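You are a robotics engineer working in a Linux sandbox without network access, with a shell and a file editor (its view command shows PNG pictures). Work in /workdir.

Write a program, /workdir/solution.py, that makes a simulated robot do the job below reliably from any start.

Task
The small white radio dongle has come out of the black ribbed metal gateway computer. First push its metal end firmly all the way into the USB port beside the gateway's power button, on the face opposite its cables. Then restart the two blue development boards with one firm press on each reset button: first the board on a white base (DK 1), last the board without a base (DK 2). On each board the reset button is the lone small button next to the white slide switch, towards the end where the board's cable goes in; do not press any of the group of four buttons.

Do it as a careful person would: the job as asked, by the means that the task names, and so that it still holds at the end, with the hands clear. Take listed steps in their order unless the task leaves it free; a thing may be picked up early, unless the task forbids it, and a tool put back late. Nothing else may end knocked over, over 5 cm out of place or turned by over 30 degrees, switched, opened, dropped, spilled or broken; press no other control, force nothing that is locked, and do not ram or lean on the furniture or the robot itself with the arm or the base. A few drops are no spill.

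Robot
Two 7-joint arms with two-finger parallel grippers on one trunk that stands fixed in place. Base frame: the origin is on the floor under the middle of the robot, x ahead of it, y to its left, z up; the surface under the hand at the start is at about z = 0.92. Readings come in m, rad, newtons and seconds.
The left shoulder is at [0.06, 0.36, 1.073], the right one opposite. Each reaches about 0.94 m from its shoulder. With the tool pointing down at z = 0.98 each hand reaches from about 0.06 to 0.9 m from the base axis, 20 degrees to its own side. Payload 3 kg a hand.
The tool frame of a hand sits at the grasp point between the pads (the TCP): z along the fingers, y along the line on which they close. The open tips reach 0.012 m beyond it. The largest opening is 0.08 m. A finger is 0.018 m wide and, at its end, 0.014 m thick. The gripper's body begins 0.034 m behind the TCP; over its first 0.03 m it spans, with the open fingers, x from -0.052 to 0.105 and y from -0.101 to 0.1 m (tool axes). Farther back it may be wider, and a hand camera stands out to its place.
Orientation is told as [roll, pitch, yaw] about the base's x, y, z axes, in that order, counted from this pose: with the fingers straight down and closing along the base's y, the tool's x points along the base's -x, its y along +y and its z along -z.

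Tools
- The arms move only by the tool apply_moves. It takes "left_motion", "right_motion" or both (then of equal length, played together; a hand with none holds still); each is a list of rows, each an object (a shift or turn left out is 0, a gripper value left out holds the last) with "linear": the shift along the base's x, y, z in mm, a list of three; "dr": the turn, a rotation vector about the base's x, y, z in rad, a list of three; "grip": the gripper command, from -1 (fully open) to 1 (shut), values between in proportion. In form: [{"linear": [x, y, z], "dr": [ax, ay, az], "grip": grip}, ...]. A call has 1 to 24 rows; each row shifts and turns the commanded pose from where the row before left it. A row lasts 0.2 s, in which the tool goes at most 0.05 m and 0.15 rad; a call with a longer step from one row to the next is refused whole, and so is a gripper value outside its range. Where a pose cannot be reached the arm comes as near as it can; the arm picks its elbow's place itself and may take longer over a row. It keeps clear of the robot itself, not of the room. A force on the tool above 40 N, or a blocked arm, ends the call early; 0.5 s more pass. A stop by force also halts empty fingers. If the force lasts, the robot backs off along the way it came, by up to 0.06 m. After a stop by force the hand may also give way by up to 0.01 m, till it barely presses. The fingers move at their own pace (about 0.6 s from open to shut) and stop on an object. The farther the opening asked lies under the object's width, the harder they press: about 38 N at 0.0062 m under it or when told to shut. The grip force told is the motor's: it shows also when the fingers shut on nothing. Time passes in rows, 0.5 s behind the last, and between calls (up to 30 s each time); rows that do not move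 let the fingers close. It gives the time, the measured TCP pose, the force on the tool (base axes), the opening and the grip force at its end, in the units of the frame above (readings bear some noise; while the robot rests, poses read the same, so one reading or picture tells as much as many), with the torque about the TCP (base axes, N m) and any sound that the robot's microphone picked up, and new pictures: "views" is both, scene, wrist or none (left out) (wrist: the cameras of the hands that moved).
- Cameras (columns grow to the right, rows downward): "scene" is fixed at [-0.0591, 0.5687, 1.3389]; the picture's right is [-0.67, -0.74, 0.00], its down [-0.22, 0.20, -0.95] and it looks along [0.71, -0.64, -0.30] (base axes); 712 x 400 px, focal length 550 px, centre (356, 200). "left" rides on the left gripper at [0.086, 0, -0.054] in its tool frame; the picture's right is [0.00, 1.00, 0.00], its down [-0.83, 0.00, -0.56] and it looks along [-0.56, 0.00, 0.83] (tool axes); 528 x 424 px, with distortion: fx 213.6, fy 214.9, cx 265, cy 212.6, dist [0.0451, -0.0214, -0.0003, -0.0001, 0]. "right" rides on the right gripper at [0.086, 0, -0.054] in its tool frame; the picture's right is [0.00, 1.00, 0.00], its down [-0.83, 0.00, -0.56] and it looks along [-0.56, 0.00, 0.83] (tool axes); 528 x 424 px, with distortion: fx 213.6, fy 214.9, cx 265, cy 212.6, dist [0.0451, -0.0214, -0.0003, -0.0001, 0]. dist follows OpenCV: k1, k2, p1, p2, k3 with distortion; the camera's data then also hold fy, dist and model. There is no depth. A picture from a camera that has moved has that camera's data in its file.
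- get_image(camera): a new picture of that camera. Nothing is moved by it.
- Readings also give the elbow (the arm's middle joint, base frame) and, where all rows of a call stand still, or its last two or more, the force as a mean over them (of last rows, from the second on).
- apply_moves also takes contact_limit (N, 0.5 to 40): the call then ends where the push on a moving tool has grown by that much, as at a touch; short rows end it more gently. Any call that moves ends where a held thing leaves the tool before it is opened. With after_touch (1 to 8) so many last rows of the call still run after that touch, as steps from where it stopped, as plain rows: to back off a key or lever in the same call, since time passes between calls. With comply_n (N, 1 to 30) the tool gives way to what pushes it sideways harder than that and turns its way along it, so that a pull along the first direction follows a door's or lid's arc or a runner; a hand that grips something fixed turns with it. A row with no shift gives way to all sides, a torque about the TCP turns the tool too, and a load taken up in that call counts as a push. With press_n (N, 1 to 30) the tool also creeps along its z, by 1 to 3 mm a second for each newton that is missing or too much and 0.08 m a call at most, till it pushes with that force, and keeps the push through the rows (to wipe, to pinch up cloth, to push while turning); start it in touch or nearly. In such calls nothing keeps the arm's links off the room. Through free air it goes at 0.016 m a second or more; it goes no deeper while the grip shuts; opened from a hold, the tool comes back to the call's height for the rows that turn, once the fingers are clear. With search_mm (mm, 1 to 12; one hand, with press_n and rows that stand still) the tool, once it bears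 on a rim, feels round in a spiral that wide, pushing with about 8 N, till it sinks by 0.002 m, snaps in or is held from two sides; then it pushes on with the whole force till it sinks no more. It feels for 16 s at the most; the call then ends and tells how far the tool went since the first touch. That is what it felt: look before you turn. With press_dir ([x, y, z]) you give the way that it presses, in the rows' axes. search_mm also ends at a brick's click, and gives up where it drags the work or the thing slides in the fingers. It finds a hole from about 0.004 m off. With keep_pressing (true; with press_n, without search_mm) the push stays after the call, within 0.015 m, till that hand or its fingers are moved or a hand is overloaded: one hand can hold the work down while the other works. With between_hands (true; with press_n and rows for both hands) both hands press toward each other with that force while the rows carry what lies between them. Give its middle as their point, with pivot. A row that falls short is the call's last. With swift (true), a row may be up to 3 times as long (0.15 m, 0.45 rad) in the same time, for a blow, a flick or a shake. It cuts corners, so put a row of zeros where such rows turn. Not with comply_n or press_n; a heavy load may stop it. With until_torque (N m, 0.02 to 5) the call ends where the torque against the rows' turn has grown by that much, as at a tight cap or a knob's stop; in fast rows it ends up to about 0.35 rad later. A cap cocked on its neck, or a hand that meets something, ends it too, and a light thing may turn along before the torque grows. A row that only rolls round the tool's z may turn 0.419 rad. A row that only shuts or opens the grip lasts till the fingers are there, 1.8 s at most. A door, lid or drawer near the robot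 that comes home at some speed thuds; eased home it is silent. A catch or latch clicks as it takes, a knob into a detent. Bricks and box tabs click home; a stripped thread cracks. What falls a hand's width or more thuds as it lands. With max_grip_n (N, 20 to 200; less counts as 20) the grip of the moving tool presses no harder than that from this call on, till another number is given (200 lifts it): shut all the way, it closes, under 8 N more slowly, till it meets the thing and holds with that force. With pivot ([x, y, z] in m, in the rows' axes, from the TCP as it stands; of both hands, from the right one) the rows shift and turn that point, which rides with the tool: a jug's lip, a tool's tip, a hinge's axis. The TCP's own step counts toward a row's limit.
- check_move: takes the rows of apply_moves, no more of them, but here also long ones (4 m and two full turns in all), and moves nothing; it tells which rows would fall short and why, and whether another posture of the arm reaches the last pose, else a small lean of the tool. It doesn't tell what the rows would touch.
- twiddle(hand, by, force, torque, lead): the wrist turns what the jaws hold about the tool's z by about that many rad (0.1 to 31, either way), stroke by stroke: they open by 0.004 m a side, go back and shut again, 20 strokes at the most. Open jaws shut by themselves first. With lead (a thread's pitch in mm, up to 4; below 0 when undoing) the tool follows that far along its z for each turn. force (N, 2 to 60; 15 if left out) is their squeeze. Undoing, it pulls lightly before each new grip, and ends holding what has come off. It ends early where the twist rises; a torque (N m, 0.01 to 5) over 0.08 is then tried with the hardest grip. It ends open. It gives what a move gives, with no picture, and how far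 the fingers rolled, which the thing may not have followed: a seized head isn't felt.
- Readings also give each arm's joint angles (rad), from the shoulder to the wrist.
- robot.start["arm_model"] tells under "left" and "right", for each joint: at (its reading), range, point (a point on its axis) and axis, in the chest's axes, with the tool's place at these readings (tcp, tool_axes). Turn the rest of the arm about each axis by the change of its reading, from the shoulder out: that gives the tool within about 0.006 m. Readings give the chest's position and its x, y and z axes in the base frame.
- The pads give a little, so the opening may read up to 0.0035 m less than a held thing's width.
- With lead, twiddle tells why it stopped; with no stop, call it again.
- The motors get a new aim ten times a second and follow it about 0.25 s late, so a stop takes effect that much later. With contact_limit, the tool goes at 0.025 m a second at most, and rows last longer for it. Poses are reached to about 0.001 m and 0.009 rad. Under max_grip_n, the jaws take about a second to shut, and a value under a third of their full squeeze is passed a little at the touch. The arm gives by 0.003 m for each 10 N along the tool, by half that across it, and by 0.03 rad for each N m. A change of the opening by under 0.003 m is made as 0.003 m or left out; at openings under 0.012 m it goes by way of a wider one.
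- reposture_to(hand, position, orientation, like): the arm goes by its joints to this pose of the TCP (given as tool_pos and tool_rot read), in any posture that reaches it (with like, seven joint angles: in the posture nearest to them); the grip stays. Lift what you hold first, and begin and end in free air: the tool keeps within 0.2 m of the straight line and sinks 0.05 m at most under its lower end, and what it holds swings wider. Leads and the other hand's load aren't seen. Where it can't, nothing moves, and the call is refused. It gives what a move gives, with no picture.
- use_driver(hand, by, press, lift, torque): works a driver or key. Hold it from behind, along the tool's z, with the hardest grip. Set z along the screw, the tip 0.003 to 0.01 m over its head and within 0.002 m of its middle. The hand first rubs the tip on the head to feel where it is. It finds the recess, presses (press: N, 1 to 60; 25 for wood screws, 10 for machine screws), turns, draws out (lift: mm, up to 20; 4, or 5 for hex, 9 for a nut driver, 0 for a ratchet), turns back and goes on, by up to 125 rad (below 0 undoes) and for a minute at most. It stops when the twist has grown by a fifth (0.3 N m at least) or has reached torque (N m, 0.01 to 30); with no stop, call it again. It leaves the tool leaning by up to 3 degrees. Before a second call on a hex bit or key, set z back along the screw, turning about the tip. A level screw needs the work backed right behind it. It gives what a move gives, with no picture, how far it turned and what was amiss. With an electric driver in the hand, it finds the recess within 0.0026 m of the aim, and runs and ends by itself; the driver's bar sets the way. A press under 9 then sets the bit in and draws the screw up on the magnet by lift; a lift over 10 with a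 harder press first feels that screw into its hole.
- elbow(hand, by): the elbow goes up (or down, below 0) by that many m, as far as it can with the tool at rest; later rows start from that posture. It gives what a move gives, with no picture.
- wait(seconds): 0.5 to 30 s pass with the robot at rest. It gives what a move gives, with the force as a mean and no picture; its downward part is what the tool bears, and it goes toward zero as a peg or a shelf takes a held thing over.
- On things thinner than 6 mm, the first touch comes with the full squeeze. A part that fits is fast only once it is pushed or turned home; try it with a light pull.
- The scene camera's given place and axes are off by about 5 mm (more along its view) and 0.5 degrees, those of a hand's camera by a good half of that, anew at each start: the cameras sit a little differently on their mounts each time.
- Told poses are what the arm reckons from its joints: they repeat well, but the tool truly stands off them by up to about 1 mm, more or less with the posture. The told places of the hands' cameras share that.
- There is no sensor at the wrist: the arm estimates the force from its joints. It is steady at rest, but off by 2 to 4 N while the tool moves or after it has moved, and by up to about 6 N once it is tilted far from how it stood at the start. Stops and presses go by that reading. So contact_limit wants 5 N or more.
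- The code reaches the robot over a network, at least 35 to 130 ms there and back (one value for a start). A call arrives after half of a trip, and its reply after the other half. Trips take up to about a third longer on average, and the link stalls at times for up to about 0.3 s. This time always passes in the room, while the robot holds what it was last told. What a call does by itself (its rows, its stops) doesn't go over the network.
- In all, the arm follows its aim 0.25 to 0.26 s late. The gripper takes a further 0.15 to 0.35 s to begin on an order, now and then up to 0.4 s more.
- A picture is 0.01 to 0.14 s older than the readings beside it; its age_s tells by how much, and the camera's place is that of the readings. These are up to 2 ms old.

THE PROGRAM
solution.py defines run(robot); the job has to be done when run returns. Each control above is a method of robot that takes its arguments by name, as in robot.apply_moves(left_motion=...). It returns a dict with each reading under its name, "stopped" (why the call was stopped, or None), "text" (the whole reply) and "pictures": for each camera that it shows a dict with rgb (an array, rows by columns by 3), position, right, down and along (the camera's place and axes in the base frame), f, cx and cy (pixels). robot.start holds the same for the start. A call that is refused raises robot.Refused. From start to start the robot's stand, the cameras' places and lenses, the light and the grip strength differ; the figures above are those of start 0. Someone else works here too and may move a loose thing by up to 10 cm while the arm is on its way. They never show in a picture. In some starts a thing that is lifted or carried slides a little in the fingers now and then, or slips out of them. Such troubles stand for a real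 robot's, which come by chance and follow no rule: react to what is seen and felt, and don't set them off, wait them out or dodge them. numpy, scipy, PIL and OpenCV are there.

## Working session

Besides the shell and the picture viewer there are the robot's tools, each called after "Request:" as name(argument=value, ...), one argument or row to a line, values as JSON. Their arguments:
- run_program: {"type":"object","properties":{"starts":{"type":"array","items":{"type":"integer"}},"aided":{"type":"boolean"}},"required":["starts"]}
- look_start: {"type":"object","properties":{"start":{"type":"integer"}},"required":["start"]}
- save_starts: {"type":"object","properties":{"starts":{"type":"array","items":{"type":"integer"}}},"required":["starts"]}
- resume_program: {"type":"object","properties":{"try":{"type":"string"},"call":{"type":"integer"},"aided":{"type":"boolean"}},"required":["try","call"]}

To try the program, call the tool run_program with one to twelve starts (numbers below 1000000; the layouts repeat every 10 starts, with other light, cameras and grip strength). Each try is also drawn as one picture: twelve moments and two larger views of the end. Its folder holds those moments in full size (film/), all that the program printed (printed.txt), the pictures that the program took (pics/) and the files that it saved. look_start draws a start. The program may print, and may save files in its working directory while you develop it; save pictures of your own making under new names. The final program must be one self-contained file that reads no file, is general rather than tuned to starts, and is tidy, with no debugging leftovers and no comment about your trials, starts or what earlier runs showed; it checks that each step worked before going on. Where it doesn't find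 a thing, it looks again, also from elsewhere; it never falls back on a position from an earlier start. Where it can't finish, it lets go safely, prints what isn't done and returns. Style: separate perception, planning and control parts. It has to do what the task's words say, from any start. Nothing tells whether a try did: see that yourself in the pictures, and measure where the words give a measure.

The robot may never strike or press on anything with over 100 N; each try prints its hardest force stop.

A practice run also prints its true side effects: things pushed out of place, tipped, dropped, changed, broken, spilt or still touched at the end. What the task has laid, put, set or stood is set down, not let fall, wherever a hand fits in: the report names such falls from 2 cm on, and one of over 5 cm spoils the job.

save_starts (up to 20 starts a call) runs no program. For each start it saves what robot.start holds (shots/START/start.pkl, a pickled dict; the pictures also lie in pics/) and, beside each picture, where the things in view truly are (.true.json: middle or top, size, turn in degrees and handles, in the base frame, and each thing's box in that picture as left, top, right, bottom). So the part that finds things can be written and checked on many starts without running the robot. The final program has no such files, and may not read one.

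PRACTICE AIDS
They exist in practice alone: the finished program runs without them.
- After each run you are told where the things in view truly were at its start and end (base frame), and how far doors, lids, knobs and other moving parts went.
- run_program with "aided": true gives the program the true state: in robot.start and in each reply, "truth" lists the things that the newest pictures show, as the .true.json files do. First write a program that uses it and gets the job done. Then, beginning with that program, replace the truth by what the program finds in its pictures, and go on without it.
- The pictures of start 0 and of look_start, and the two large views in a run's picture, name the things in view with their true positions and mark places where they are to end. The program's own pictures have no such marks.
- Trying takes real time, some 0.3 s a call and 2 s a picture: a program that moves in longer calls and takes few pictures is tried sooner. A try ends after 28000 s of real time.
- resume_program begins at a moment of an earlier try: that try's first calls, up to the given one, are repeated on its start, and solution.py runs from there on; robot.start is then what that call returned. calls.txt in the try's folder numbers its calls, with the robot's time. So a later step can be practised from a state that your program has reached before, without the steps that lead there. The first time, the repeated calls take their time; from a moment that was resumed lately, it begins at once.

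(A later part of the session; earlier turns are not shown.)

```bash
cd /workdir; ls dev runs; wc -l dev/p*.py; cat dev/mk.sh dev/debug.py; cat dev/p1_base.py dev/p2_cam.py
```

```text
dev:
_m.py
ba.py
collect.py
corr0.npy
corr1.npy
corr2.npy
crop.py
debug.py
geo.py
kin.py
kin2.py
lib.py
mk.sh
mont.py
mount10.npy
mount11.npy
mount13.npy
mount6.npy
mount9.npy
o1.py
p1_base.py
p2_cam.py
p3_port.py
p4_dongle.py
p5_plan.py
p6_ctrl.py
sl.py
t0.py
t1.py
t2.py
t3.py
t4.py
t5.py
t6.py
t7.py
t8.py
tb.py

runs:
002_start0
003_start0
003_start1
003_start2
004_start3
005_start0
005_start1
006_start0
007_start0
008_start0
009_start0
009_start1
010_start0
010_start1
011_start1
011_start2
011_start4
011_start5
012_start0
012_start1
012_start4
012_start5
013_start0
013_start1
014_start3
015_start3
016_start0
017_start10
017_start11
017_start12
017_start13
017_start6
017_start7
017_start8
017_start9
  140 dev/p1_base.py
  285 dev/p2_cam.py
  100 dev/p3_port.py
  163 dev/p4_dongle.py
  193 dev/p5_plan.py
  402 dev/p6_ctrl.py
 1283 total
#!/bin/bash
cd /workdir; cat dev/p[0-9]_*.py > solution.py; for f in "$@"; do cat dev/$f.py >> solution.py; done; python -m py_compile solution.py; wc -l solution.py


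# ---------------- development wrapper (not part of the final program) --------
import pickle as _pk, builtins as _b, functools as _ft, time as _t
_f=open('log.txt','w')
def _log(*a): _b.print(*a,file=_f,flush=True)
def print(*a): _b.print(*a); _log('##',*a)
np.set_printoptions(precision=1,suppress=True,linewidth=200)
def _s(x):
    if isinstance(x,Pose): return '<%s %s>'%(x.pos*1e3,np.degrees(Rotation.from_matrix(x.rot).as_euler('xyz')))
    if isinstance(x,list): return '['+' '.join(_s(i) for i in x)+']'
    if isinstance(x,Grasp): return '%s open %.0f merit %.1f'%(_s(x.hand),x.opening*1e3,x.merit)
    if isinstance(x,np.ndarray): return str(x*1e3)
    return str(x)
def _trace(name):
    f=globals()[name]
    def g(*a,**k):
        r=f(*a,**k); _log('  >',name,_s(r)); return r
    globals()[name]=g
for _n in 'spot_boards calibrate_mount locate_board follow_board find_port follow_port spot_dongles locate_dongle follow_dongle locate_in_hand blend_holds plan_grasp plan_set_down'.split(): _trace(_n)
def _tracem(name):
    f=getattr(Job,name)
    def g(self,*a,**k):
        _log('>>',name); r=f(self,*a,**k)
        if r is not None and name not in('find_dongle',): _log('<<',name,_s(r))
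        return r
    setattr(Job,name,g)
for _n in 'identify_port find_dongle pick_up set_down bring_to_port enter_port push_home back_out dongle_is_seated press'.split(): _tracem(_n)
_play=Arm.play
def _p(self,*a,**k):
    r=_play(self,*a,**k); l=self.reply; h=self.side
    _log('%5.1f %s %s F%s w%.1f g%.0f %s %s'%(l['time_s'],self.pose.pos*1e3,np.degrees(self.pose.angles).round(),self.force,self.opening*1e3,self.reading('grip_force'),(l['stopped'] or '').split(':')[-1][:34],' '.join(x for x in l['text'].splitlines() if x.startswith('heard')))); return r
Arm.play=_p
_count=[0]
def _look(self):
    o=self.robot.get_image(camera='right'); d=dict(o); d['pose']=(self.arm.pose.pos,self.arm.pose.rot@np.diag([-1,1,-1.])); d['mount']=self.mount; d['opening']=self.arm.opening
    _pk.dump(d,open('k%03d.pkl'%_count[0],'wb')); T=o.get('truth') or []; T=T['things'] if isinstance(T,dict) else T
    _log('  pic k%03d'%_count[0],*[(t['centre'],t['yaw']+90,t['tilt']) for t in T if t['name']=='radio dongle']); _count[0]+=1
    return View(o['pictures']['right'],self.arm.opening,self.mount)
Job.look=_look
"""Plug the radio dongle into the gateway, then restart DK 1 and DK 2.

The right hand does the job and its wrist camera does the looking; the left
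hand is parked.  The file has four parts: the shapes of the things, perception
(pictures to poses), planning (poses to hand poses) and control (the motions and
the checks after each of them).  Lengths are in metres, angles in radians.
"""

import itertools
from dataclasses import dataclass, field
from functools import cached_property

import cv2
import numpy as np
from scipy.optimize import least_squares, minimize
from scipy.spatial import cKDTree
from scipy.spatial.transform import Rotation

MM = 0.001
UP = np.array([0.0, 0.0, 1.0])


# =============================================================================
# Geometry and the shapes of the things
# =============================================================================

@dataclass(frozen=True)
class Pose:
    """A frame: its origin, and its axes as the columns of a matrix."""

    pos: np.ndarray
    rot: np.ndarray = field(default_factory=lambda: np.eye(3))

    @staticmethod
    def of(pos, roll=0.0, pitch=0.0, yaw=0.0):
        return Pose(np.array(pos, float), Rotation.from_euler("xyz", [roll, pitch, yaw]).as_matrix())

    def __matmul__(self, other):
        return Pose(self.points(other.pos), self.rot @ other.rot)

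    def inverse(self):
        return Pose(-self.rot.T @ self.pos, self.rot.T)

    def points(self, local):
        """Points given in this frame, told in its parent's."""
        return self.pos + np.asarray(local, float) @ self.rot.T

    def local(self, points):
        """Points given in the parent's frame, told in this one."""
        return (np.asarray(points, float) - self.pos) @ self.rot

    def nudged(self, step):
        """Shifted by step[:3] and turned by step[3:], both in its own axes."""
        return self @ Pose(np.asarray(step[:3]), Rotation.from_rotvec(step[3:]).as_matrix())

    def shifted(self, shift):
        return Pose(self.pos + shift, self.rot)

    def at_height(self, z):
        return Pose(np.array([self.pos[0], self.pos[1], z]), self.rot)

    @property
    def yaw(self):
        return float(np.arctan2(self.rot[1, 0], self.rot[0, 0]))

    @property
    def angles(self):
        """Roll, pitch and yaw, the yaw counted the way round that the right wrist can turn."""
        roll, pitch, yaw = Rotation.from_matrix(self.rot).as_euler("xyz")
        return np.array([roll, pitch, wrapped(yaw, np.mean(YAW_RANGE) - np.pi, 2 * np.pi)])


def grid(xs, ys, z=0.0):
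    """Points of a level plane; x grows along the columns and y along the rows."""
    x, y = np.meshgrid(xs, ys)
    return np.stack([x, y, np.full_like(x, z)], axis=-1)


def wrapped(angle, lowest, period):
    return (angle - lowest) % period + lowest


def unit(vectors):
    return vectors / np.maximum(np.linalg.norm(vectors, axis=-1, keepdims=True), 1e-12)


def rounded_box(size, corner, edge):
    """Surface points that span a box with rounded corners and rounded upper and lower edges."""
    half = np.array(size) / 2
    points = []
    for signs in itertools.product((-1, 1), repeat=3):
        for around, rise in itertools.product(np.linspace(0, np.pi / 2, 5), np.linspace(0, np.pi / 2, 4)):
            reach = corner - edge + edge * np.cos(rise)
            offset = [reach * np.cos(around), reach * np.sin(around), edge * np.sin(rise)]
            points.append(signs * (half - [corner, corner, edge] + offset))
    return np.array(points)


TABLE_Z = 0.92  # roughly, as the robot's description gives it; working heights are measured

# Dongle frame: middle of the white body, x toward the metal end, z across the thickness.
DONGLE_SIZE = np.array([37.3, 18.7, 8.5]) * MM
DONGLE_HULL = rounded_box(DONGLE_SIZE, corner=2.7 * MM, edge=2.1 * MM)
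METAL_END_SIZE = np.array([6.5, 12, 5]) * MM
METAL_END_HULL = np.array(list(itertools.product((0, 1), (-0.5, 0.5), (-0.5, 0.5)))) * METAL_END_SIZE
METAL_END_HULL[:, 0] += DONGLE_SIZE[0] / 2

# Board frame: middle of the circuit board's upper face, x toward the cable.
BOARD_SIZE = np.array([136, 64]) * MM
BUTTONS = np.array([[-8, 26, 2], [-52.5, 26, 2], [-40.3, 26, 2], [-52.5, 15.8, 2], [-40.3, 15.8, 2]]) * MM
RESET_BUTTON = BUTTONS[0] + [0, 0, 1.5 * MM]  # the top of its cap

BOARD_LIFT = 4.3 * MM  # of the upper face over the mat, for the board without a base
BOARD_RELIEF = np.array([  # boxes as x from, x to, y from, y to, top; the controls get extra room
    [-71, 71, -34, 34, 0],         # the board and its base
    [-57, -36, 12, 30, 4.5],       # the group of four buttons
    [-12, -4, 22, 30, 4.5],        # the reset button
    [-31, -17, 23, 30, 6],         # the slide switch
    [8, 49, 24, 28.5, 7.3],        # headers
    [-22.5, -17.5, -26.5, 0, 7.3],
    [-17, 54, -30.5, -21.5, 7.3],
    [11, 38, -11.5, -8.5, 7.3],
    [60, 71, -32, 32, 3.5],        # sockets
    [70, 95, -1, 9, 4],            # the cable's plug
]) * MM

# Port frame: middle of the port's mouth, x into the gateway, z up.
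GATEWAY_LEDS = np.array([[0, 14.3, 3.0], [0, 14.3, -2.0]]) * MM
GATEWAY_BOX = np.array([0, 122, -110, 53, 23]) * MM  # x from, x to, y from, y to, top
SEATED = Pose(np.array([-19.5, 0, 0]) * MM)  # the dongle when it is all the way in

# Hand frame: at the TCP, x ahead, y along the closing line, z up along the fingers.
FULL_OPENING = 0.08
FINGERTIP_DEPTH, FINGER_WIDTH, FINGER_THICKNESS = 12 * MM, 18 * MM, 14 * MM
HAND_UNDERSIDE = np.vstack([
    grid(np.linspace(-35, 35, 8), np.linspace(-101, 101, 21), 36).reshape(-1, 3),  # the body
    grid(np.linspace(-105, -45, 7), np.linspace(-30, 30, 7), 38).reshape(-1, 3),   # the camera
]) * MM
YAW_RANGE = (-1.3, 4.1)  # of the right wrist with the fingers down
MAST_HEIGHT = 0.24


# =============================================================================
# Perception
# =============================================================================

class View:
    """One picture of the wrist camera, with the camera's geometry."""

    FINGER_ROW, BODY_ROW = 0.645, 0.92  # where the fingers and the hand's body begin, in picture heights
    FINGER_RANGE = 0.105                # from the camera to the fingers

    def __init__(self, picture, opening, mount):
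        self.rgb = white_balanced(np.asarray(picture["rgb"], np.float32)[..., :3])
        self.focal = np.array([picture["f"], picture.get("fy", picture["f"])], float)
        self.centre = np.array([picture["cx"], picture["cy"]], float)
        self.dist = np.array(picture.get("dist", np.zeros(5)), float)
        self.opening = opening
        axes = np.array([picture["right"], picture["down"], picture["along"]], float).T
        self.told = Pose(np.array(picture["position"], float), Rotation.from_matrix(axes).as_matrix())
        self.remount(mount)

    def remount(self, mount):
        """Correct the told camera pose by the error of the camera's mount."""
        self.pose = self.told.nudged(mount)

    def project(self, points):
        seen = self.pose.local(points)
        depth = np.maximum(seen[..., 2], 1e-3)
        x, y = seen[..., 0] / depth, seen[..., 1] / depth
        k1, k2, p1, p2, k3 = self.dist
        r2 = np.minimum(x * x + y * y, 3.0)
        gain = 1 + r2 * (k1 + r2 * (k2 + r2 * k3))
        bent = np.stack([x * gain + 2 * p1 * x * y + p2 * (r2 + 2 * x * x),
                         y * gain + 2 * p2 * x * y + p1 * (r2 + 2 * y * y)], axis=-1)
        return bent * self.focal + self.centre

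    def bearings(self, pixels):
        """Unit rays through the pixels, in the camera's axes."""
        pixels = np.asarray(pixels, float)
        flat = ((pixels - self.centre) / self.focal).reshape(-1, 1, 2)
        flat = cv2.undistortPointsIter(flat, np.eye(3), self.dist, None, None, (3, 30, 1e-9))
        return unit(np.insert(flat.reshape(pixels.shape), 2, 1.0, axis=-1))

    def on_level(self, pixels, z):
        """Where the rays through the pixels come down to the height z."""
        rays = self.bearings(pixels) @ self.pose.rot.T
        return self.pose.pos + rays * (z - self.pose.pos[2]) / np.minimum(rays[..., 2:], -0.05)

    def shows(self, pixels):
        """Which pixels lie in the picture and are not covered by the hand itself."""
        rows, columns = self.rgb.shape[:2]
        u, v = pixels[..., 0], pixels[..., 1]
        between = np.abs(u - self.centre[0]) < self.focal[0] * self.opening / 2 / self.FINGER_RANGE
        last_row = np.where(between, self.BODY_ROW, self.FINGER_ROW) * rows
        return (u > 2) & (u < columns - 3) & (v > 2) & (v < last_row)

    def look_up(self, image, points):
        """The image's values at the places of the points, and which of these it shows."""
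        pixels = self.project(points)
        return sample(image, pixels), self.shows(pixels)

    @cached_property
    def pale(self):
        """Log of the weakest colour: high on white things, low on dark or coloured ones."""
        return np.log(blur(self.rgb, 0.6).min(axis=2) + 20)

    @cached_property
    def roughness(self):
        """Fine detail, which a plain surface lacks."""
        return np.abs(self.pale - blur(self.pale, 1.5))

    @cached_property
    def glow(self):
        """How far each pixel outshines a black surround."""
        green = self.rgb[..., 1]
        return np.maximum(blur(green, 1.0) - 2.0 * cv2.medianBlur(green.astype(np.uint8), 13), 0)


def white_balanced(rgb):
    """The picture without its colour cast, judged by the nearly grey pixels."""
    pixels = rgb[::3, ::3].reshape(-1, 3) + 1
    level = pixels.mean(axis=1)
    grey = (level > np.median(level) / 2) & (np.ptp(pixels, axis=1) <= 0.45 * level)
    cast = np.median(pixels[grey] / level[grey, None], axis=0) if grey.any() else 1.0
    return np.minimum(rgb / cast, 255).astype(np.float32)


def blur(image, sigma):
    return cv2.GaussianBlur(image, (0, 0), sigma)


def sample(image, pixels):
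    """The image's values between its pixels."""
    where = np.clip(pixels, -10, 1e4).astype(np.float32)
    where = where.reshape(-1, where.shape[-2] if where.ndim > 1 else 1, 2)
    values = cv2.remap(image, where, None, cv2.INTER_LINEAR, borderMode=cv2.BORDER_REPLICATE)
    return values.reshape(pixels.shape[:-1] + image.shape[2:])


def disc(radius):
    return cv2.getStructuringElement(cv2.MORPH_ELLIPSE, (2 * radius + 1, 2 * radius + 1))


def summit(before, at, after):
    """Offset of a parabola's top from the middle one of three samples."""
    return np.clip((before - after) / (2 * np.minimum(before - 2 * at + after, -1e-9)), -1, 1)


def peaks(image, radius, floor):
    """The image's local maxima over the floor as (column, row), the highest first."""
    rows, columns = np.nonzero((image >= cv2.dilate(image, disc(radius))) & (image > floor))
    order = np.argsort(-image[rows, columns])
    return np.stack([columns, rows], axis=1)[order]


def blueness(rgb):
    return (rgb[..., 2] - rgb[..., 0]) / (rgb[..., 2] + rgb[..., 0] + 30)


def table_map(view, z, cell):
    """The points of the level z around the camera's foot, for a top-down picture."""
    return grid(np.arange(-0.15, 0.45, cell), np.arange(-0.4, 0.4, cell), z) + [*view.pose.pos[:2], 0]


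# ---- the camera's mount -----------------------------------------------------

def track_board_texture(views, middle):
    """Follow corners on the blue boards through the views: rows of (corner, view, column, row)."""
    cell, patch, reach = 0.5 * MM, 8, 24
    span = np.arange(-0.11, 0.11, cell)
    plane = middle.points(grid(span, span))
    tops = [view.look_up(view.rgb, plane) for view in views]
    details = [blur(rgb[..., 0], 0.8) - blur(rgb[..., 0], 5) for rgb, _ in tops]
    mask = (blur(blueness(tops[0][0]), 5) > 0.15) & tops[0][1]
    mask &= np.pad(np.ones(np.subtract(mask.shape, 2 * (patch + reach)), bool), patch + reach)
    corners = cv2.goodFeaturesToTrack(details[0], 300, 0.03, 8, mask=mask.astype(np.uint8))

    def around(image, x, y, radius):
        return image[y - radius:y + radius + 1, x - radius:x + radius + 1]

    sightings = []
    for corner, (x, y) in enumerate([] if corners is None else corners.reshape(-1, 2).astype(int)):
        for index, (view, detail, (_, shown)) in enumerate(zip(views, details, tops)):
            match = cv2.matchTemplate(around(detail, x, y, patch + reach), around(details[0], x, y, patch),
                                      cv2.TM_CCOEFF_NORMED)
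            _, best, _, (a, b) = cv2.minMaxLoc(match)
            if best < 0.8 or not (0 < a < 2 * reach and 0 < b < 2 * reach):
                continue
            if around(shown, x + a - reach, y + b - reach, patch).all():
                shift = [a - reach + summit(*match[b, a - 1:a + 2]), b - reach + summit(*match[b - 1:b + 2, a]), 0]
                sightings.append([corner, index, *view.project(plane[y, x] + middle.rot @ shift * cell)])
    return np.array(sightings).reshape(-1, 4)


def calibrate_mount(views, middle):
    """The error of the camera's mount that makes the views agree best, or None."""
    sightings = track_board_texture(views, middle)
    corner = sightings[:, 0].astype(int)
    sightings = sightings[np.bincount(corner)[corner] >= 3]
    if len(sightings) < 100:
        return None
    corner = np.unique(sightings[:, 0], return_inverse=True)[1]
    index = sightings[:, 1].astype(int)
    bearings = views[0].bearings(sightings[:, 2:])
    weight = np.ones(len(sightings))

    def misses(mount):
        """By how many pixels each sighting misses its triangulated corner."""
        cameras = [view.told.nudged(mount) for view in views]
        origins = np.array([camera.pos for camera in cameras])[index]
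        rays = np.einsum("nij,nj->ni", np.array([camera.rot for camera in cameras])[index], bearings)
        across = (np.eye(3) - rays[:, :, None] * rays[:, None, :]) * weight[:, None, None]
        matrix, vector = np.zeros((corner.max() + 1, 3, 3)), np.zeros((corner.max() + 1, 3, 1))
        np.add.at(matrix, corner, across)
        np.add.at(vector, corner, across @ origins[..., None])
        points = np.linalg.solve(matrix + 1e-12 * np.eye(3), vector)[corner, :, 0]
        return (unit(points - origins) - rays) * views[0].focal[0]

    def residuals(mount):
        return np.r_[(misses(mount) * np.sqrt(weight)[:, None]).ravel() / 0.3, mount[:3] / (3 * MM), mount[3:] / 0.005]

    mount = np.zeros(6)
    for _ in range(6):
        mount = least_squares(residuals, mount, x_scale=1e-3, max_nfev=4).x
        miss = np.linalg.norm(misses(mount), axis=1)
        weight = 1 / (1 + (miss / (2 * max(np.median(miss), 0.1))) ** 2) ** 2
    return mount if np.median(miss) < 0.6 else None


# ---- the boards -------------------------------------------------------------

def spot_boards(view):
    """Rough poses of the blue, board-sized patches; either end may be the cable's."""
    cell = 1.5 * MM
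    plane = table_map(view, TABLE_Z + 8 * MM, cell)
    rgb, shown = view.look_up(view.rgb, plane)
    blue = ((blur(blueness(rgb), 1.0) > 0.11) & shown).astype(np.uint8)
    blue = cv2.morphologyEx(cv2.morphologyEx(blue, cv2.MORPH_CLOSE, disc(1)), cv2.MORPH_OPEN, disc(2))
    found = []
    for contour in cv2.findContours(blue, cv2.RETR_EXTERNAL, cv2.CHAIN_APPROX_SIMPLE)[0]:
        (x, y), size, angle = cv2.minAreaRect(contour)
        length, width = np.array(sorted(size, reverse=True)) * cell / BOARD_SIZE
        if 0.8 < length < 1.2 and 0.7 < width < 1.3 and cv2.contourArea(contour) > 0.55 * np.prod(size):
            yaw = np.radians(angle + 90 * (size[0] < size[1]))
            found.append(Pose.of(plane[0, 0] + [x * cell, y * cell, 0], yaw=wrapped(yaw, -np.pi / 2, np.pi)))
    return found


def spot_masts(view):
    """Floor points under the antennas, which stand inside the group of green sensor boards."""
    cell = 3 * MM
    plane = table_map(view, TABLE_Z + 8 * MM, cell)
    rgb, shown = view.look_up(view.rgb, plane)
    green = (rgb[..., 1] - rgb[..., 0] > 0.2 * rgb[..., 1] + 8) & (rgb[..., 1] > 1.08 * rgb[..., 2]) & shown
    green = cv2.morphologyEx(green.astype(np.uint8), cv2.MORPH_CLOSE, disc(6))
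    group = np.zeros_like(green)
    for contour in cv2.findContours(green, cv2.RETR_EXTERNAL, cv2.CHAIN_APPROX_SIMPLE)[0]:
        if cv2.contourArea(contour) * cell ** 2 > 0.035 ** 2:
            cv2.fillConvexPoly(group, cv2.boxPoints(cv2.minAreaRect(contour)).round().astype(np.int32), 1)
    inside = plane[cv2.erode(group, disc(5)) > 0][:, :2]
    return np.vstack([inside, inside + [0.03, 0]])  # the far row is partly hidden by the near one


def button_template(cell):
    """A push button from above: a dark round cap on a light square."""
    x, y = np.meshgrid(*[np.arange(-4 * MM, 4.01 * MM, cell)] * 2)
    look = np.where(np.maximum(abs(x), abs(y)) < 3.2 * MM, 1.0, 0.3)
    look[np.hypot(x, y) < 2.1 * MM] = 0.0
    return blur(look.astype(np.float32), 0.5 * MM / cell)


def match_buttons(views, guess, reach, heights):
    """The board pose near the guess at which the views show its five buttons best, with their match."""
    cell = 0.5 * MM
    template = button_template(cell)
    pivot = BUTTONS.mean(axis=0)
    half = np.ceil((np.abs(BUTTONS - pivot).max(axis=0)[:2] + reach + 12 * MM) / cell).astype(int)
    patch = grid(np.arange(-half[0], half[0] + 1) * cell, np.arange(-half[1], half[1] + 1) * cell) + pivot
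    steps, border = int(reach / cell), len(template) // 2
    best_pose, best_match = guess, np.full(len(BUTTONS), -1.0)
    for z in heights:
        level = guess.at_height(z)
        total, count = 0, 0
        for view in views:
            rgb, shown = view.look_up(view.rgb, level.points(patch))
            shown = shown[border:-border, border:-border]
            total = total + cv2.matchTemplate(rgb[..., 0], template, cv2.TM_CCOEFF_NORMED) * shown
            count = count + shown
        response = (total / np.maximum(count, len(views) / 2)).astype(np.float32)
        for turn in np.radians(np.arange(-8, 8.1, 1)):
            spots = Pose.of((0, 0, 0), yaw=turn).points(BUTTONS - pivot)[:, :2] / cell + half - border
            windows = np.array([cv2.getRectSubPix(response, (2 * steps + 1,) * 2, tuple(spot)) for spot in spots])
            row, column = np.unravel_index(windows.sum(axis=0).argmax(), windows.shape[1:])
            if windows[:, row, column].sum() > best_match.sum():
                shift = np.array([column - steps, row - steps, 0]) * cell
                best_pose = level @ Pose.of(pivot + shift, yaw=turn) @ Pose(-pivot)
                best_match = windows[:, row, column]
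    return best_pose, best_match


def locate_board(views, guess):
    """The exact pose of the board near a rough one, or None if its buttons aren't seen."""
    heights = TABLE_Z + np.arange(-4, 22, 2) * MM
    ends = [match_buttons(views, guess @ Pose.of((0, 0, 0), yaw=yaw), 14 * MM, heights) for yaw in (0, np.pi)]
    pose, _ = max(ends, key=lambda end: end[1].sum())
    pose, match = match_buttons(views, pose, 3 * MM, pose.pos[2] + np.arange(-2, 2.1, 0.5) * MM)
    return pose if np.median(match) > 0.45 else None


def follow_board(view, board):
    """The board's pose after a small shift on the table, or None if it isn't there."""
    pose, match = match_buttons([view], board, 14 * MM, [board.pos[2]])
    return pose if np.median(match) > 0.4 else None


def rim_paleness(views, board):
    """How much paler the band around the circuit board is than the mat beyond it."""
    along = np.linspace(-0.45, 0.45, 30) * BOARD_SIZE[0]
    across = BOARD_SIZE[1] / 2 + np.array([0.5, 1.25, 2, 8]) * MM
    steps = []
    for view, side in itertools.product(views, (-1, 1)):
        pale, shown = view.look_up(view.pale, board.points(grid(along, side * across, -2 * MM)))
        steps.extend((pale[:3].max(axis=0) - pale[3])[shown.all(axis=0)])
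    return float(np.median(steps)) if steps else 0.0
```

```bash
cd /workdir; cat dev/p3_port.py dev/p4_dongle.py
```

```text
# ---- the gateway's port -----------------------------------------------------

def led_glow(views, port_points, rot):
    """For each supposed port position, the glow of its two LEDs in each view (NaN if hidden)."""
    leds = np.asarray(port_points)[..., None, :] + GATEWAY_LEDS @ rot.T
    glows = [view.look_up(view.glow, leds) for view in views]
    return np.array([np.where(shown, glow, np.nan) for glow, shown in glows])


def spot_ports(views):
    """Rough port poses beside pairs of greenish lights on black that the views agree on, the likeliest first."""
    heights = TABLE_Z + np.arange(10, 45, 0.5)[:, None] * MM
    found = []
    for view in views:
        spots = peaks(view.glow, 3, 25)
        red, green, blue = sample(blur(view.rgb, 2.0), spots).T if len(spots) else np.zeros((3, 0))
        for spot in spots[view.shows(spots) & (green > blue + 3) & (green > red - 2)][:12]:
            places = view.on_level(spot, heights) - GATEWAY_LEDS[0]
            places = np.vstack([places, places + GATEWAY_LEDS[0] - GATEWAY_LEDS[1]])
            support = np.sqrt(np.nan_to_num(led_glow(views, places, np.eye(3))).min(axis=-1)).sum(axis=0)
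            found.append((support.max(), places[support.argmax()]))
    ports = []
    for support, place in sorted(found, key=lambda item: -item[0]):
        if support > 0 and all(np.linalg.norm(place - port.pos) > 0.02 for port in ports):
            ports.append(Pose(place))
    return ports


def rib_yaw(views, port):
    """The direction of the ribs on the gateway's top, which is the port's, or None without ribs."""
    cell = 0.5 * MM
    top = port.points(grid(np.arange(0.012, 0.07, cell), np.arange(-0.08, 0.01, cell), GATEWAY_BOX[4] - 2 * MM))
    slopes = []
    for view in views:
        pale, shown = view.look_up(view.pale, top)
        by_y, by_x = np.gradient(blur(pale, 1.5))
        slopes.append((by_y - 1j * by_x)[cv2.erode(shown.astype(np.uint8), disc(5)) > 0])
    slopes = np.concatenate(slopes)
    angles, weights = np.angle(slopes ** 2) / 2, np.abs(slopes) ** 2
    turn = np.angle(np.sum(slopes ** 2)) / 2
    for width in (0.4, 0.2, 0.1, 0.1):
        near = np.abs(angles - turn) < width
        if weights[near].sum() <= 0.25 * weights.sum():
            return None
        turn = np.average(angles[near], weights=weights[near])
    return port.yaw + turn


def tongue_blueness(views, port):
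    """How much bluer the port's mouth is than the black face around it."""
    mouth = [[0, y, z] for y in np.linspace(-4, 4, 5) * MM for z in np.linspace(-1.5, 1.5, 3) * MM]
    tints = []
    for view in views:
        tint, shown = view.look_up(blueness(view.rgb), port.points([mouth, np.add(mouth, 7 * MM * UP)]))
        if shown.all():
            tints.append(tint[0].mean() - tint[1].mean())
    return float(np.median(tints)) if tints else 0.0


def locate_port(views, guess):
    """The exact pose of the USB port near a rough one, from the LEDs and the ribs, or None."""
    def dimness(shift, port):
        return -np.nansum(led_glow(views, port.pos + shift * MM, port.rot), axis=(0, -1))

    port = guess
    for reach in (8, 1):
        shifts = np.array(list(itertools.product(np.arange(-reach, reach + 1.0), repeat=3)))
        first = shifts[dimness(shifts, port).argmin()]
        shift = minimize(dimness, first, args=(port,), method="Nelder-Mead",
                         options={"initial_simplex": first + np.eye(4, 3) * 0.5, "xatol": 0.02}).x
        port = port.shifted(shift * MM)
        yaw = rib_yaw(views, port)
        if yaw is None:
            return None
        led = port.points(GATEWAY_LEDS[0])
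        port = Pose.of(led, yaw=yaw) @ Pose(-GATEWAY_LEDS[0])
    lit = (np.nan_to_num(led_glow(views, port.pos, port.rot)) > 25).all(axis=-1)
    return port if lit.sum() >= 2 else None


def find_port(views):
    """The first likely place that has the LEDs, the ribs and the port's blue tongue, or None."""
    for guess in spot_ports(views)[:6]:
        port = locate_port(views, guess)
        if port is not None and tongue_blueness(views, port) > 0.04:
            return port
    return None


def follow_port(view, port):
    """The port's pose after a small shift across the view, or None if its LEDs aren't there."""
    steps = np.arange(-4, 4.01, 0.2) * MM
    toward = unit(port.points(GATEWAY_LEDS[0]) - view.pose.pos)
    sideways = unit(np.cross(UP, toward))
    shifts = (steps[:, None, None] * sideways + steps[:, None] * np.cross(toward, sideways)).reshape(-1, 3)
    glow = np.nan_to_num(led_glow([view], port.pos + shifts, port.rot))[0]
    best = glow.sum(axis=-1).argmax()
    return port.shifted(shifts[best]) if glow[best].min() > 25 else None


# ---- the dongle -------------------------------------------------------------

FREE = np.array([20 * MM] * 3 + [0.6] * 3)                         # how far a fit may stray, per shift and turn
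IN_FINGERS = np.array([6 * MM, 1.5 * MM, 6 * MM, 0.02, 0.3, 0.02])  # the pads fix all but a slide and a tilt


def silhouette(view, dongle, hull, count):
    """Points around a convex part of the dongle as a view shows it: in its frame, as pixels, and their normals."""
    pixels = view.project(dongle.points(hull))
    ring = cv2.convexHull(pixels.astype(np.float32), returnPoints=False)[:, 0]
    ring = np.append(ring, ring[0])
    run = np.r_[0, np.cumsum(np.linalg.norm(np.diff(pixels[ring], axis=0), axis=1))]
    stops = (np.arange(count) + 0.5) / count * run[-1]
    points = np.stack([np.interp(stops, run, axis) for axis in hull[ring].T], axis=1)
    pixels = view.project(dongle.points(points))
    tangents = unit(np.roll(pixels, -1, axis=0) - np.roll(pixels, 1, axis=0))
    return points, pixels, tangents[:, ::-1] * [1, -1]


def outline(view, dongle, with_metal_end=False):
    """The silhouette of the white body, or of body and metal end together."""
    body = silhouette(view, dongle, DONGLE_HULL, 56)
    if not with_metal_end:
        return body
    metal = silhouette(view, dongle, METAL_END_HULL, 28)

    def outside(part, other):
        beyond = np.einsum("pqj,qj->pq", (part[1] + 0.5 * part[2])[:, None] - other[1], other[2]).max(axis=1)
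        return [values[beyond > 0.8] for values in part]

    return [np.vstack(pair) for pair in zip(outside(body, metal), outside(metal, body))]


def find_edges(view, pixels, normals, reach):
    """Along each normal the offset and the strength of the step from the smooth pale body to its surround."""
    offsets = np.arange(-reach - 2, reach + 2.1, 0.5)
    across = sample(view.pale, pixels[:, None] + offsets[:, None] * normals[:, None])
    step = across[:, :-4] - across[:, 4:]
    rise = np.cumsum(np.maximum(np.diff(across, axis=1), 0), axis=1)[:, :step.shape[1]]
    merit = step * np.exp(-0.5 * (offsets[2:-2] / reach) ** 2) - 0.7 * rise
    best, rows = merit[:, 1:-1].argmax(axis=1) + 1, np.arange(len(pixels))
    fall = np.maximum(-np.diff(np.exp(across), axis=1), 0) ** 2 + 1e-9
    middles = offsets[:-1] + 0.25
    fall *= np.abs(middles - offsets[2:-2][best, None]) < 2.5
    return fall @ middles / fall.sum(axis=1), np.clip(step[rows, best] / 0.3, 0, 1) * view.shows(pixels)


def fit_dongle(views, guess, leeway, reaches=(8, 6, 4, 3, 2, 2), with_metal_end=False):
    """Move the guess until its outline lies on the edges in all views."""
    dongle = guess
    for reach in reaches:
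        strayed = np.r_[guess.local(dongle.pos), Rotation.from_matrix(guess.rot.T @ dongle.rot).as_rotvec()]
        rows, targets = [np.diag(1 / leeway)], [-strayed / leeway]
        for view in views:
            points, pixels, normals = outline(view, dongle, with_metal_end)
            offset, strength = find_edges(view, pixels, normals, reach)
            weight = strength / np.sqrt(1 + (offset / (0.25 * reach)) ** 2) / (0.5 * reach)
            moves = [view.project(dongle.nudged(step).points(points)) - pixels for step in np.eye(6) * 1e-4]
            rows.append(np.einsum("knj,nj->nk", moves, normals) / 1e-4 * weight[:, None])
            targets.append(offset * weight)
        dongle = dongle.nudged(np.linalg.lstsq(np.vstack(rows), np.concatenate(targets), rcond=None)[0])
    return dongle


def dongle_match(views, dongle, with_metal_end=False):
    """From 0 to 1: the share of the outline that lies on an edge, less what is rough or coloured inside."""
    matches = []
    for view in views:
        _, pixels, normals = outline(view, dongle, with_metal_end)
        shown = view.shows(pixels)
        if shown.mean() < 0.3:
            continue
        offset, strength = find_edges(view, pixels, normals, 2)
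        on_edge = np.mean((strength * (np.abs(offset) < 1))[shown])
        _, pixels, normals = outline(view, dongle)
        middle, core = pixels.mean(axis=0), pixels - 3.5 * normals
        inner = middle + (core - middle) * np.array([0.4, 0.7, 1.0])[:, None, None]
        flawed = (sample(view.roughness, inner) > 0.04) | (np.abs(blueness(sample(view.rgb, inner))) > 0.12)
        matches.append(on_edge - np.mean(flawed * view.shows(inner)))
    return float(np.mean(matches)) if matches else 0.0


def spot_dongles(views, searched):
    """Rough poses of the pale, dongle-shaped things at places that `searched` accepts, the likeliest first."""
    found = []
    for view in views:
        plane = table_map(view, TABLE_Z + 12 * MM, 1 * MM)
        pale, shown = view.look_up(view.pale, plane)
        solid = cv2.morphologyEx(pale, cv2.MORPH_OPEN, disc(4))
        blobs = blur((solid - cv2.morphologyEx(solid, cv2.MORPH_OPEN, disc(17))) * shown, 5)
        places = [plane[row, column] for column, row in peaks(blobs, 12, 0.2)]
        for place in list(filter(searched, places))[:8]:
            guesses = [Pose.of(place, pitch=pitch, yaw=yaw)
                       for yaw in np.radians([-60, -30, 0, 30, 60, 90]) for pitch in (-0.15, 0.15)]
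            fits = [fit_dongle(views, guess, FREE * [1, 1, 0.5, 0.3, 0.5, 1]) for guess in guesses]
            found.append(max(((dongle_match(views, fit), fit) for fit in fits), key=lambda item: item[0]))
    dongles = []
    for match, fit in sorted(found, key=lambda item: -item[0]):
        if match > 0.3 and all(np.linalg.norm(fit.pos - other.pos) > 0.02 for other in dongles):
            dongles.append(fit)
    return dongles


def metal_end_contrast(views, dongle):
    """How clearly the views show the metal end, a plain grey tab, where the pose has it."""
    length, width, thickness = METAL_END_SIZE
    rim = np.array([(x * length, side * width / 2, 0, side) for x in (0.35, 0.55, 0.75) for side in (-1, 1)]
                   + [(length, y * width, 1, 0) for y in (-0.3, -0.1, 0.1, 0.3)])
    contrasts = []
    for view in views:
        camera = dongle.local(view.pose.pos)
        upper = np.sign(camera[2]) * thickness / 2
        if unit(camera)[0] < -0.8:
            continue
        edge = np.c_[rim[:, 0] + DONGLE_SIZE[0] / 2, rim[:, 1], np.full(len(rim), upper)]
        outward = np.c_[rim[:, 2:], np.zeros(len(rim))] * 1.2 * MM
        inside, shown = view.look_up(view.pale, dongle.points(edge - outward))
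        outside, _ = view.look_up(view.pale, dongle.points(edge + outward))
        tint = np.abs(view.look_up(blueness(view.rgb), dongle.points(edge - outward))[0]).mean()
        if shown.all():
            contrasts.append(np.median(np.abs(inside - outside)) - inside.std() - tint)
    return float(np.mean(contrasts)) if contrasts else 0.0


def turned_end_for_end(dongle):
    return dongle @ Pose.of((0, 0, 0), yaw=np.pi)


def locate_dongle(views, guess):
    """The exact pose of the dongle near a rough one, with its z upward, or None."""
    sight = views[0].project(guess.pos)
    fits = []
    for height, (roll, pitch) in itertools.product(np.array([5, 14, 23]) * MM, (
            (0, 0), (0, 0.35), (0, -0.35), (0.7, 0), (-0.7, 0), (np.pi / 2, 0))):
        start = Pose.of(views[0].on_level(sight, TABLE_Z + height), roll, pitch, guess.yaw)
        fit = fit_dongle(views, start, FREE, reaches=(12, 9, 7, 5, 4, 3, 2, 2))
        fits.append((dongle_match(views, fit), fit))
    match, dongle = max(fits, key=lambda item: item[0])
    if match < 0.45:
        return None
    if dongle.rot[2, 2] < 0:
        dongle = dongle @ Pose.of((0, 0, 0), roll=np.pi)
    dongle = max((dongle, turned_end_for_end(dongle)), key=lambda pose: metal_end_contrast(views, pose))
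    return fit_dongle(views, dongle, FREE, (3, 2, 2), with_metal_end=True)


def follow_dongle(view, dongle):
    """The lying dongle's pose after a small shift, or None if it isn't there."""
    fit = fit_dongle([view], dongle, np.array([3 * MM, 3 * MM, 0.3 * MM, 0.02, 0.02, 0.1]), with_metal_end=True)
    return fit if dongle_match([view], fit, True) > 0.3 else None


def locate_in_hand(view, hand, expected):
    """The held dongle's pose in the hand's frame, allowing for a slide or a tilt, or None."""
    fits = []
    for x, z, tilt in itertools.product((0, -5 * MM, 5 * MM), (0, -3 * MM), (0, -0.2, 0.2)):
        guess = hand @ expected.nudged([x, 0, z, 0, tilt, 0])
        fit = fit_dongle([view], guess, IN_FINGERS, (8, 6, 4, 3, 2, 2, 2), with_metal_end=True)
        fits.append((dongle_match([view], fit, True) + 0.05 * (x == z == tilt == 0), fit))
    match, fit = max(fits, key=lambda item: item[0])
    return hand.inverse() @ fit if match > 0.35 else None
```

```bash
cd /workdir; cat dev/p5_plan.py
```

```text
# =============================================================================
# Planning
# =============================================================================

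SURVEY_POSES = [Pose.of((x, y, TABLE_Z + 0.28)) for x, y in (
    (0.42, -0.04), (0.54, -0.04), (0.42, -0.2), (0.42, 0.1), (0.32, -0.1), (0.54, -0.2))]
BOARD_VIEWS = [  # from the middle between the boards; they differ enough to show the camera's mount
    Pose.of((0.03, -0.01, 0.09)), Pose.of((-0.01, 0.04, 0.07), yaw=1.57), Pose.of((-0.01, 0.01, 0.07), pitch=0.3),
    Pose.of((0.03, -0.05, 0.07), yaw=-0.6), Pose.of((0.05, 0.01, 0.07), pitch=-0.25)]
WIDER_VIEWS = [Pose.of((x, y, 0.15)) for x, y in ((0.08, 0.0), (0.04, -0.09), (0.04, 0.08), (-0.04, 0.0))]
PORT_VIEWS = [Pose.of((-0.06, -0.01, 0.05)), Pose.of((-0.03, -0.03, 0.05), yaw=0.5), Pose.of((0.02, -0.015, 0.055))]
DONGLE_OVERVIEWS = [Pose.of((-0.05, -0.02, 0.17)), Pose.of((0.04, -0.04, 0.15))]
DONGLE_VIEWS = [Pose.of((0.01, 0, 0.08), yaw=1.3), Pose.of((0.02, -0.02, 0.08), yaw=-0.5), Pose.of((0.035, 0, 0.08))]
CRUISE_Z = TABLE_Z + 0.074  # the fingertips clear the gateway from here up

SIDESTEP = 12 * MM  # the port is approached from beside, so that a finger moves the board's cable aside, not ahead
AIM_OFFSETS = np.array([(0, 0), (0, 1), (0, -1), (1, 0), (-1, 0), (1, 1), (-1, -1), (1, -1), (-1, 1)]) * 2.5 * MM


class Masts:
    """The antennas, which the hand has to keep away from."""

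    def __init__(self, points=()):
        self.points = np.reshape(points, (-1, 2))
        self.tree = cKDTree(self.points)

    def clearance(self, hand):
        if not len(self.points) or hand.pos[2] - FINGERTIP_DEPTH > TABLE_Z + MAST_HEIGHT:
            return np.inf
        return self.tree.query(hand.points(HAND_UNDERSIDE)[:, :2])[0].min()

    def avoid(self, hand, margin=10 * MM):
        """The hand's pose, moved as far to its right as it takes."""
        while self.clearance(hand) < margin:
            hand = hand.shifted([0, -2 * MM, 0])
        return hand


@dataclass
class Scene:
    boards: list  # DK 1, DK 2
    port: Pose

    @property
    def mat_z(self):
        return min(board.pos[2] for board in self.boards) - BOARD_LIFT

    @property
    def carry_z(self):
        """The TCP's height at which a held dongle just clears the boards."""
        return max(board.pos[2] for board in self.boards) + BOARD_RELIEF[:, 4].max() + 22 * MM

    @property
    def rest(self):
        """The dongle lying on the bare mat in front of the boards, its metal end toward the gateway."""
        place = middle_of(self.boards).points([-0.125, 0, 0])
        return Pose.of(place, yaw=self.port.yaw).at_height(self.mat_z + DONGLE_SIZE[2] / 2)

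    def floor(self, points, margin=1.5 * MM):
        """The height of what lies under each point."""
        heights = np.full(len(points), self.mat_z)
        for frame, boxes in [(board, BOARD_RELIEF) for board in self.boards] + [(self.port, GATEWAY_BOX[None])]:
            x, y = frame.local(points).T[:2, :, None]
            over = ((x > boxes[:, 0] - margin) & (x < boxes[:, 1] + margin)
                    & (y > boxes[:, 2] - margin) & (y < boxes[:, 3] + margin))
            heights = np.maximum(heights, np.where(over, frame.pos[2] + boxes[:, 4], 0).max(axis=1))
        return heights

    def headroom(self, hand, shut, opened):
        """How far the hand may still sink with its fingers anywhere between two openings."""
        across = np.linspace(-1, 1, 8) * FINGER_WIDTH / 2
        finger = np.vstack([
            grid(across, np.linspace(shut / 2, opened / 2 + FINGER_THICKNESS + flare, 16), z).reshape(-1, 3)
            for z, flare in ((-FINGERTIP_DEPTH, 0), (-3 * MM, 3 * MM), (6 * MM, 9 * MM), (20 * MM, 21 * MM))])
        points = hand.points(np.vstack([finger, finger * [1, -1, 1], HAND_UNDERSIDE]))
        return float(np.min(points[:, 2] - self.floor(points)))

    def may_hold_dongle(self, place):
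        """Whether a place is on the open table around the boards."""
        x, y, _ = middle_of(self.boards).local(place)
        return abs(x) < 0.3 and abs(y) < 0.22 and self.port.local(place)[0] < 0


def middle_of(boards):
    """A level frame between the boards, along them and facing away from the robot."""
    yaw = np.angle(sum(np.exp(2j * board.yaw) for board in boards)) / 2
    return Pose.of(np.mean([board.pos for board in boards], axis=0), yaw=np.clip(yaw, -0.5, 0.5))


def between(start, goal, step=0.04, turn=0.12):
    """Evenly spaced poses from just after the start to the goal."""
    shift, swing = goal.pos - start.pos, goal.angles - start.angles
    count = int(np.ceil(max(np.linalg.norm(shift) / step, np.abs(swing).sum() / turn, 1e-6)))
    return [Pose.of(start.pos + share * shift, *(start.angles + share * swing))
            for share in np.arange(1, count + 1) / count]


def plan_route(start, goal, masts, lowest, step):
    """Up to the given height if need be, across past the antennas, and down to the goal."""
    first, last = (pose.at_height(max(pose.pos[2], lowest)) for pose in (start, goal))
    across = [masts.avoid(pose) for pose in between(first, last, step)[:-1]]
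    corners = [start, first, *across, last, goal]
    return [pose for a, b in zip(corners, corners[1:]) if a is not b for pose in between(a, b, 1.2 * step, 0.14)
            if np.linalg.norm(a.pos - b.pos) + np.abs(a.rot - b.rot).sum() > 1e-4] or [goal]


def tilt_of(dongle):
    """By how much the dongle is pitched out of lying flat, in a frame whose y is the closing line."""
    return wrapped(np.arctan2(dongle.rot[0, 2], dongle.rot[2, 2]), -1.85, np.pi)


def squared(held):
    """The dongle in the hand once the pads have centred it and turned it parallel to themselves."""
    axis = held.rot[:, np.abs(held.rot[1]).argmax()]
    turn = Rotation.align_vectors([0, 1, 0], axis * np.sign(axis[1]))[0]
    return Pose(held.pos * [1, 0, 1], turn.as_matrix() @ held.rot)


def grip_depth(held):
    """How far down the dongle's sides the pads reach."""
    hull = held.points(DONGLE_HULL)
    top = held.pos[2] + np.abs(held.rot[2, 1:]) @ DONGLE_SIZE[1:] / 2 - held.pos[0] * held.rot[2, 0]
    return min(top, hull[:, 2].max()) + FINGERTIP_DEPTH


def can_plug(scene, held):
    """Whether the dongle, held like this, can be pushed into the port."""
    if held.rot[0, 0] < 0.94 or abs(held.rot[2, 1]) > 0.2 or held.pos[0] > 7 * MM or grip_depth(held) < 4.5 * MM:
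        return False
    hand = scene.port @ SEATED @ squared(held).inverse()
    return scene.headroom(hand, DONGLE_SIZE[1], DONGLE_SIZE[1]) > 0


@dataclass
class Grasp:
    hand: Pose
    opening: float
    merit: float


def plan_grasp(scene, masts, dongle):
    """The best way to take the dongle, by its sides or by its ends, without touching anything else."""
    grasps = []
    for quarter, ahead, spare, leaning in itertools.product(
            range(4), np.arange(-9, 10, 1.5) * MM, (20 * MM, 14 * MM, 8 * MM), (True, False)):
        level = Pose.of(dongle.pos, yaw=dongle.yaw + quarter * np.pi / 2)
        width = DONGLE_SIZE[1] if quarter % 2 == 0 else DONGLE_SIZE[0]
        opening = width + spare + (quarter % 2) * 2 * METAL_END_SIZE[0]
        if not YAW_RANGE[0] < level.angles[2] < YAW_RANGE[1] or (quarter % 2 and abs(ahead) > 6 * MM):
            continue
        pitch = np.clip(tilt_of(level.inverse() @ dongle), -0.3, 0.3) * leaning
        hand = level @ Pose.of((0, 0, 0), pitch=pitch) @ Pose.of((ahead, 0, FINGERTIP_DEPTH - 3 * MM))
        hand = hand.shifted(max(1 * MM - scene.headroom(hand, width, opening), 0) * UP)
        held = hand.inverse() @ dongle
        if grip_depth(held) < 3.5 * MM or masts.clearance(hand) < 5 * MM:
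            continue
        askew = np.arccos(np.abs(held.rot[1]).max())
        direct = can_plug(scene, held)
        merit = (min(grip_depth(held) / MM, 7) + 2.5 * direct - 6 * askew - abs(tilt_of(held))
                 - 0.15 * abs(ahead / MM - 3 * direct) + 0.04 * spare / MM)
        grasps.append(Grasp(hand, opening, merit))
    return max(grasps, key=lambda grasp: grasp.merit, default=None)


def plan_set_down(scene, held):
    """The hand's pose that puts the held dongle on the mat, as flat and as well pointed as the wrist allows."""
    yaw = np.clip(Pose.of((0, 0, 0), yaw=scene.rest.yaw - held.yaw).angles[2], *YAW_RANGE)
    hand = Pose.of((0, 0, 0), pitch=np.clip(-tilt_of(held), -0.3, 0.7), yaw=yaw)
    hand = hand.shifted(scene.rest.pos - hand.points(held.pos))
    gap = min((hand @ held).points(DONGLE_HULL)[:, 2].min() - scene.mat_z, scene.headroom(hand, 0, DONGLE_SIZE[0]))
    return hand.shifted(-gap * UP)


def plan_plugging(port, held, short, aside=0.0, above=0.0):
    """The hand's pose with the dongle in line with the port, so far short of home, aside and above."""
    return port @ SEATED.shifted([-short, aside, above]) @ held.inverse()


def blend_holds(expected, seen):
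    """What is seen in the hand, steadied by what was expected as long as the dongle hasn't slid."""
    tip = METAL_END_HULL.mean(axis=0)
    if np.linalg.norm((seen.points(tip) - expected.points(tip))[[0, 2]]) > 3 * MM:
        return Pose.of(seen.pos, pitch=seen.angles[1])
    return Pose.of(seen.pos + (expected.pos - seen.pos) * [0.5, 0, 0.5], pitch=(seen.angles[1] + expected.angles[1]) / 2)


def plan_press(board):
    """The open hand's pose with one fingertip on the reset button and the other beyond the board's end."""
    spot = board.points(RESET_BUTTON + [1.5 * MM, 0, FINGERTIP_DEPTH])  # midway between switch and header
    side = 1 if YAW_RANGE[0] < (board @ Pose.of((0, 0, 0), yaw=np.pi / 2)).angles[2] < YAW_RANGE[1] else -1
    return Pose.of(spot, yaw=board.yaw + side * np.pi / 2) @ Pose.of((0, side * (FULL_OPENING + FINGER_THICKNESS) / 2, 0))
```

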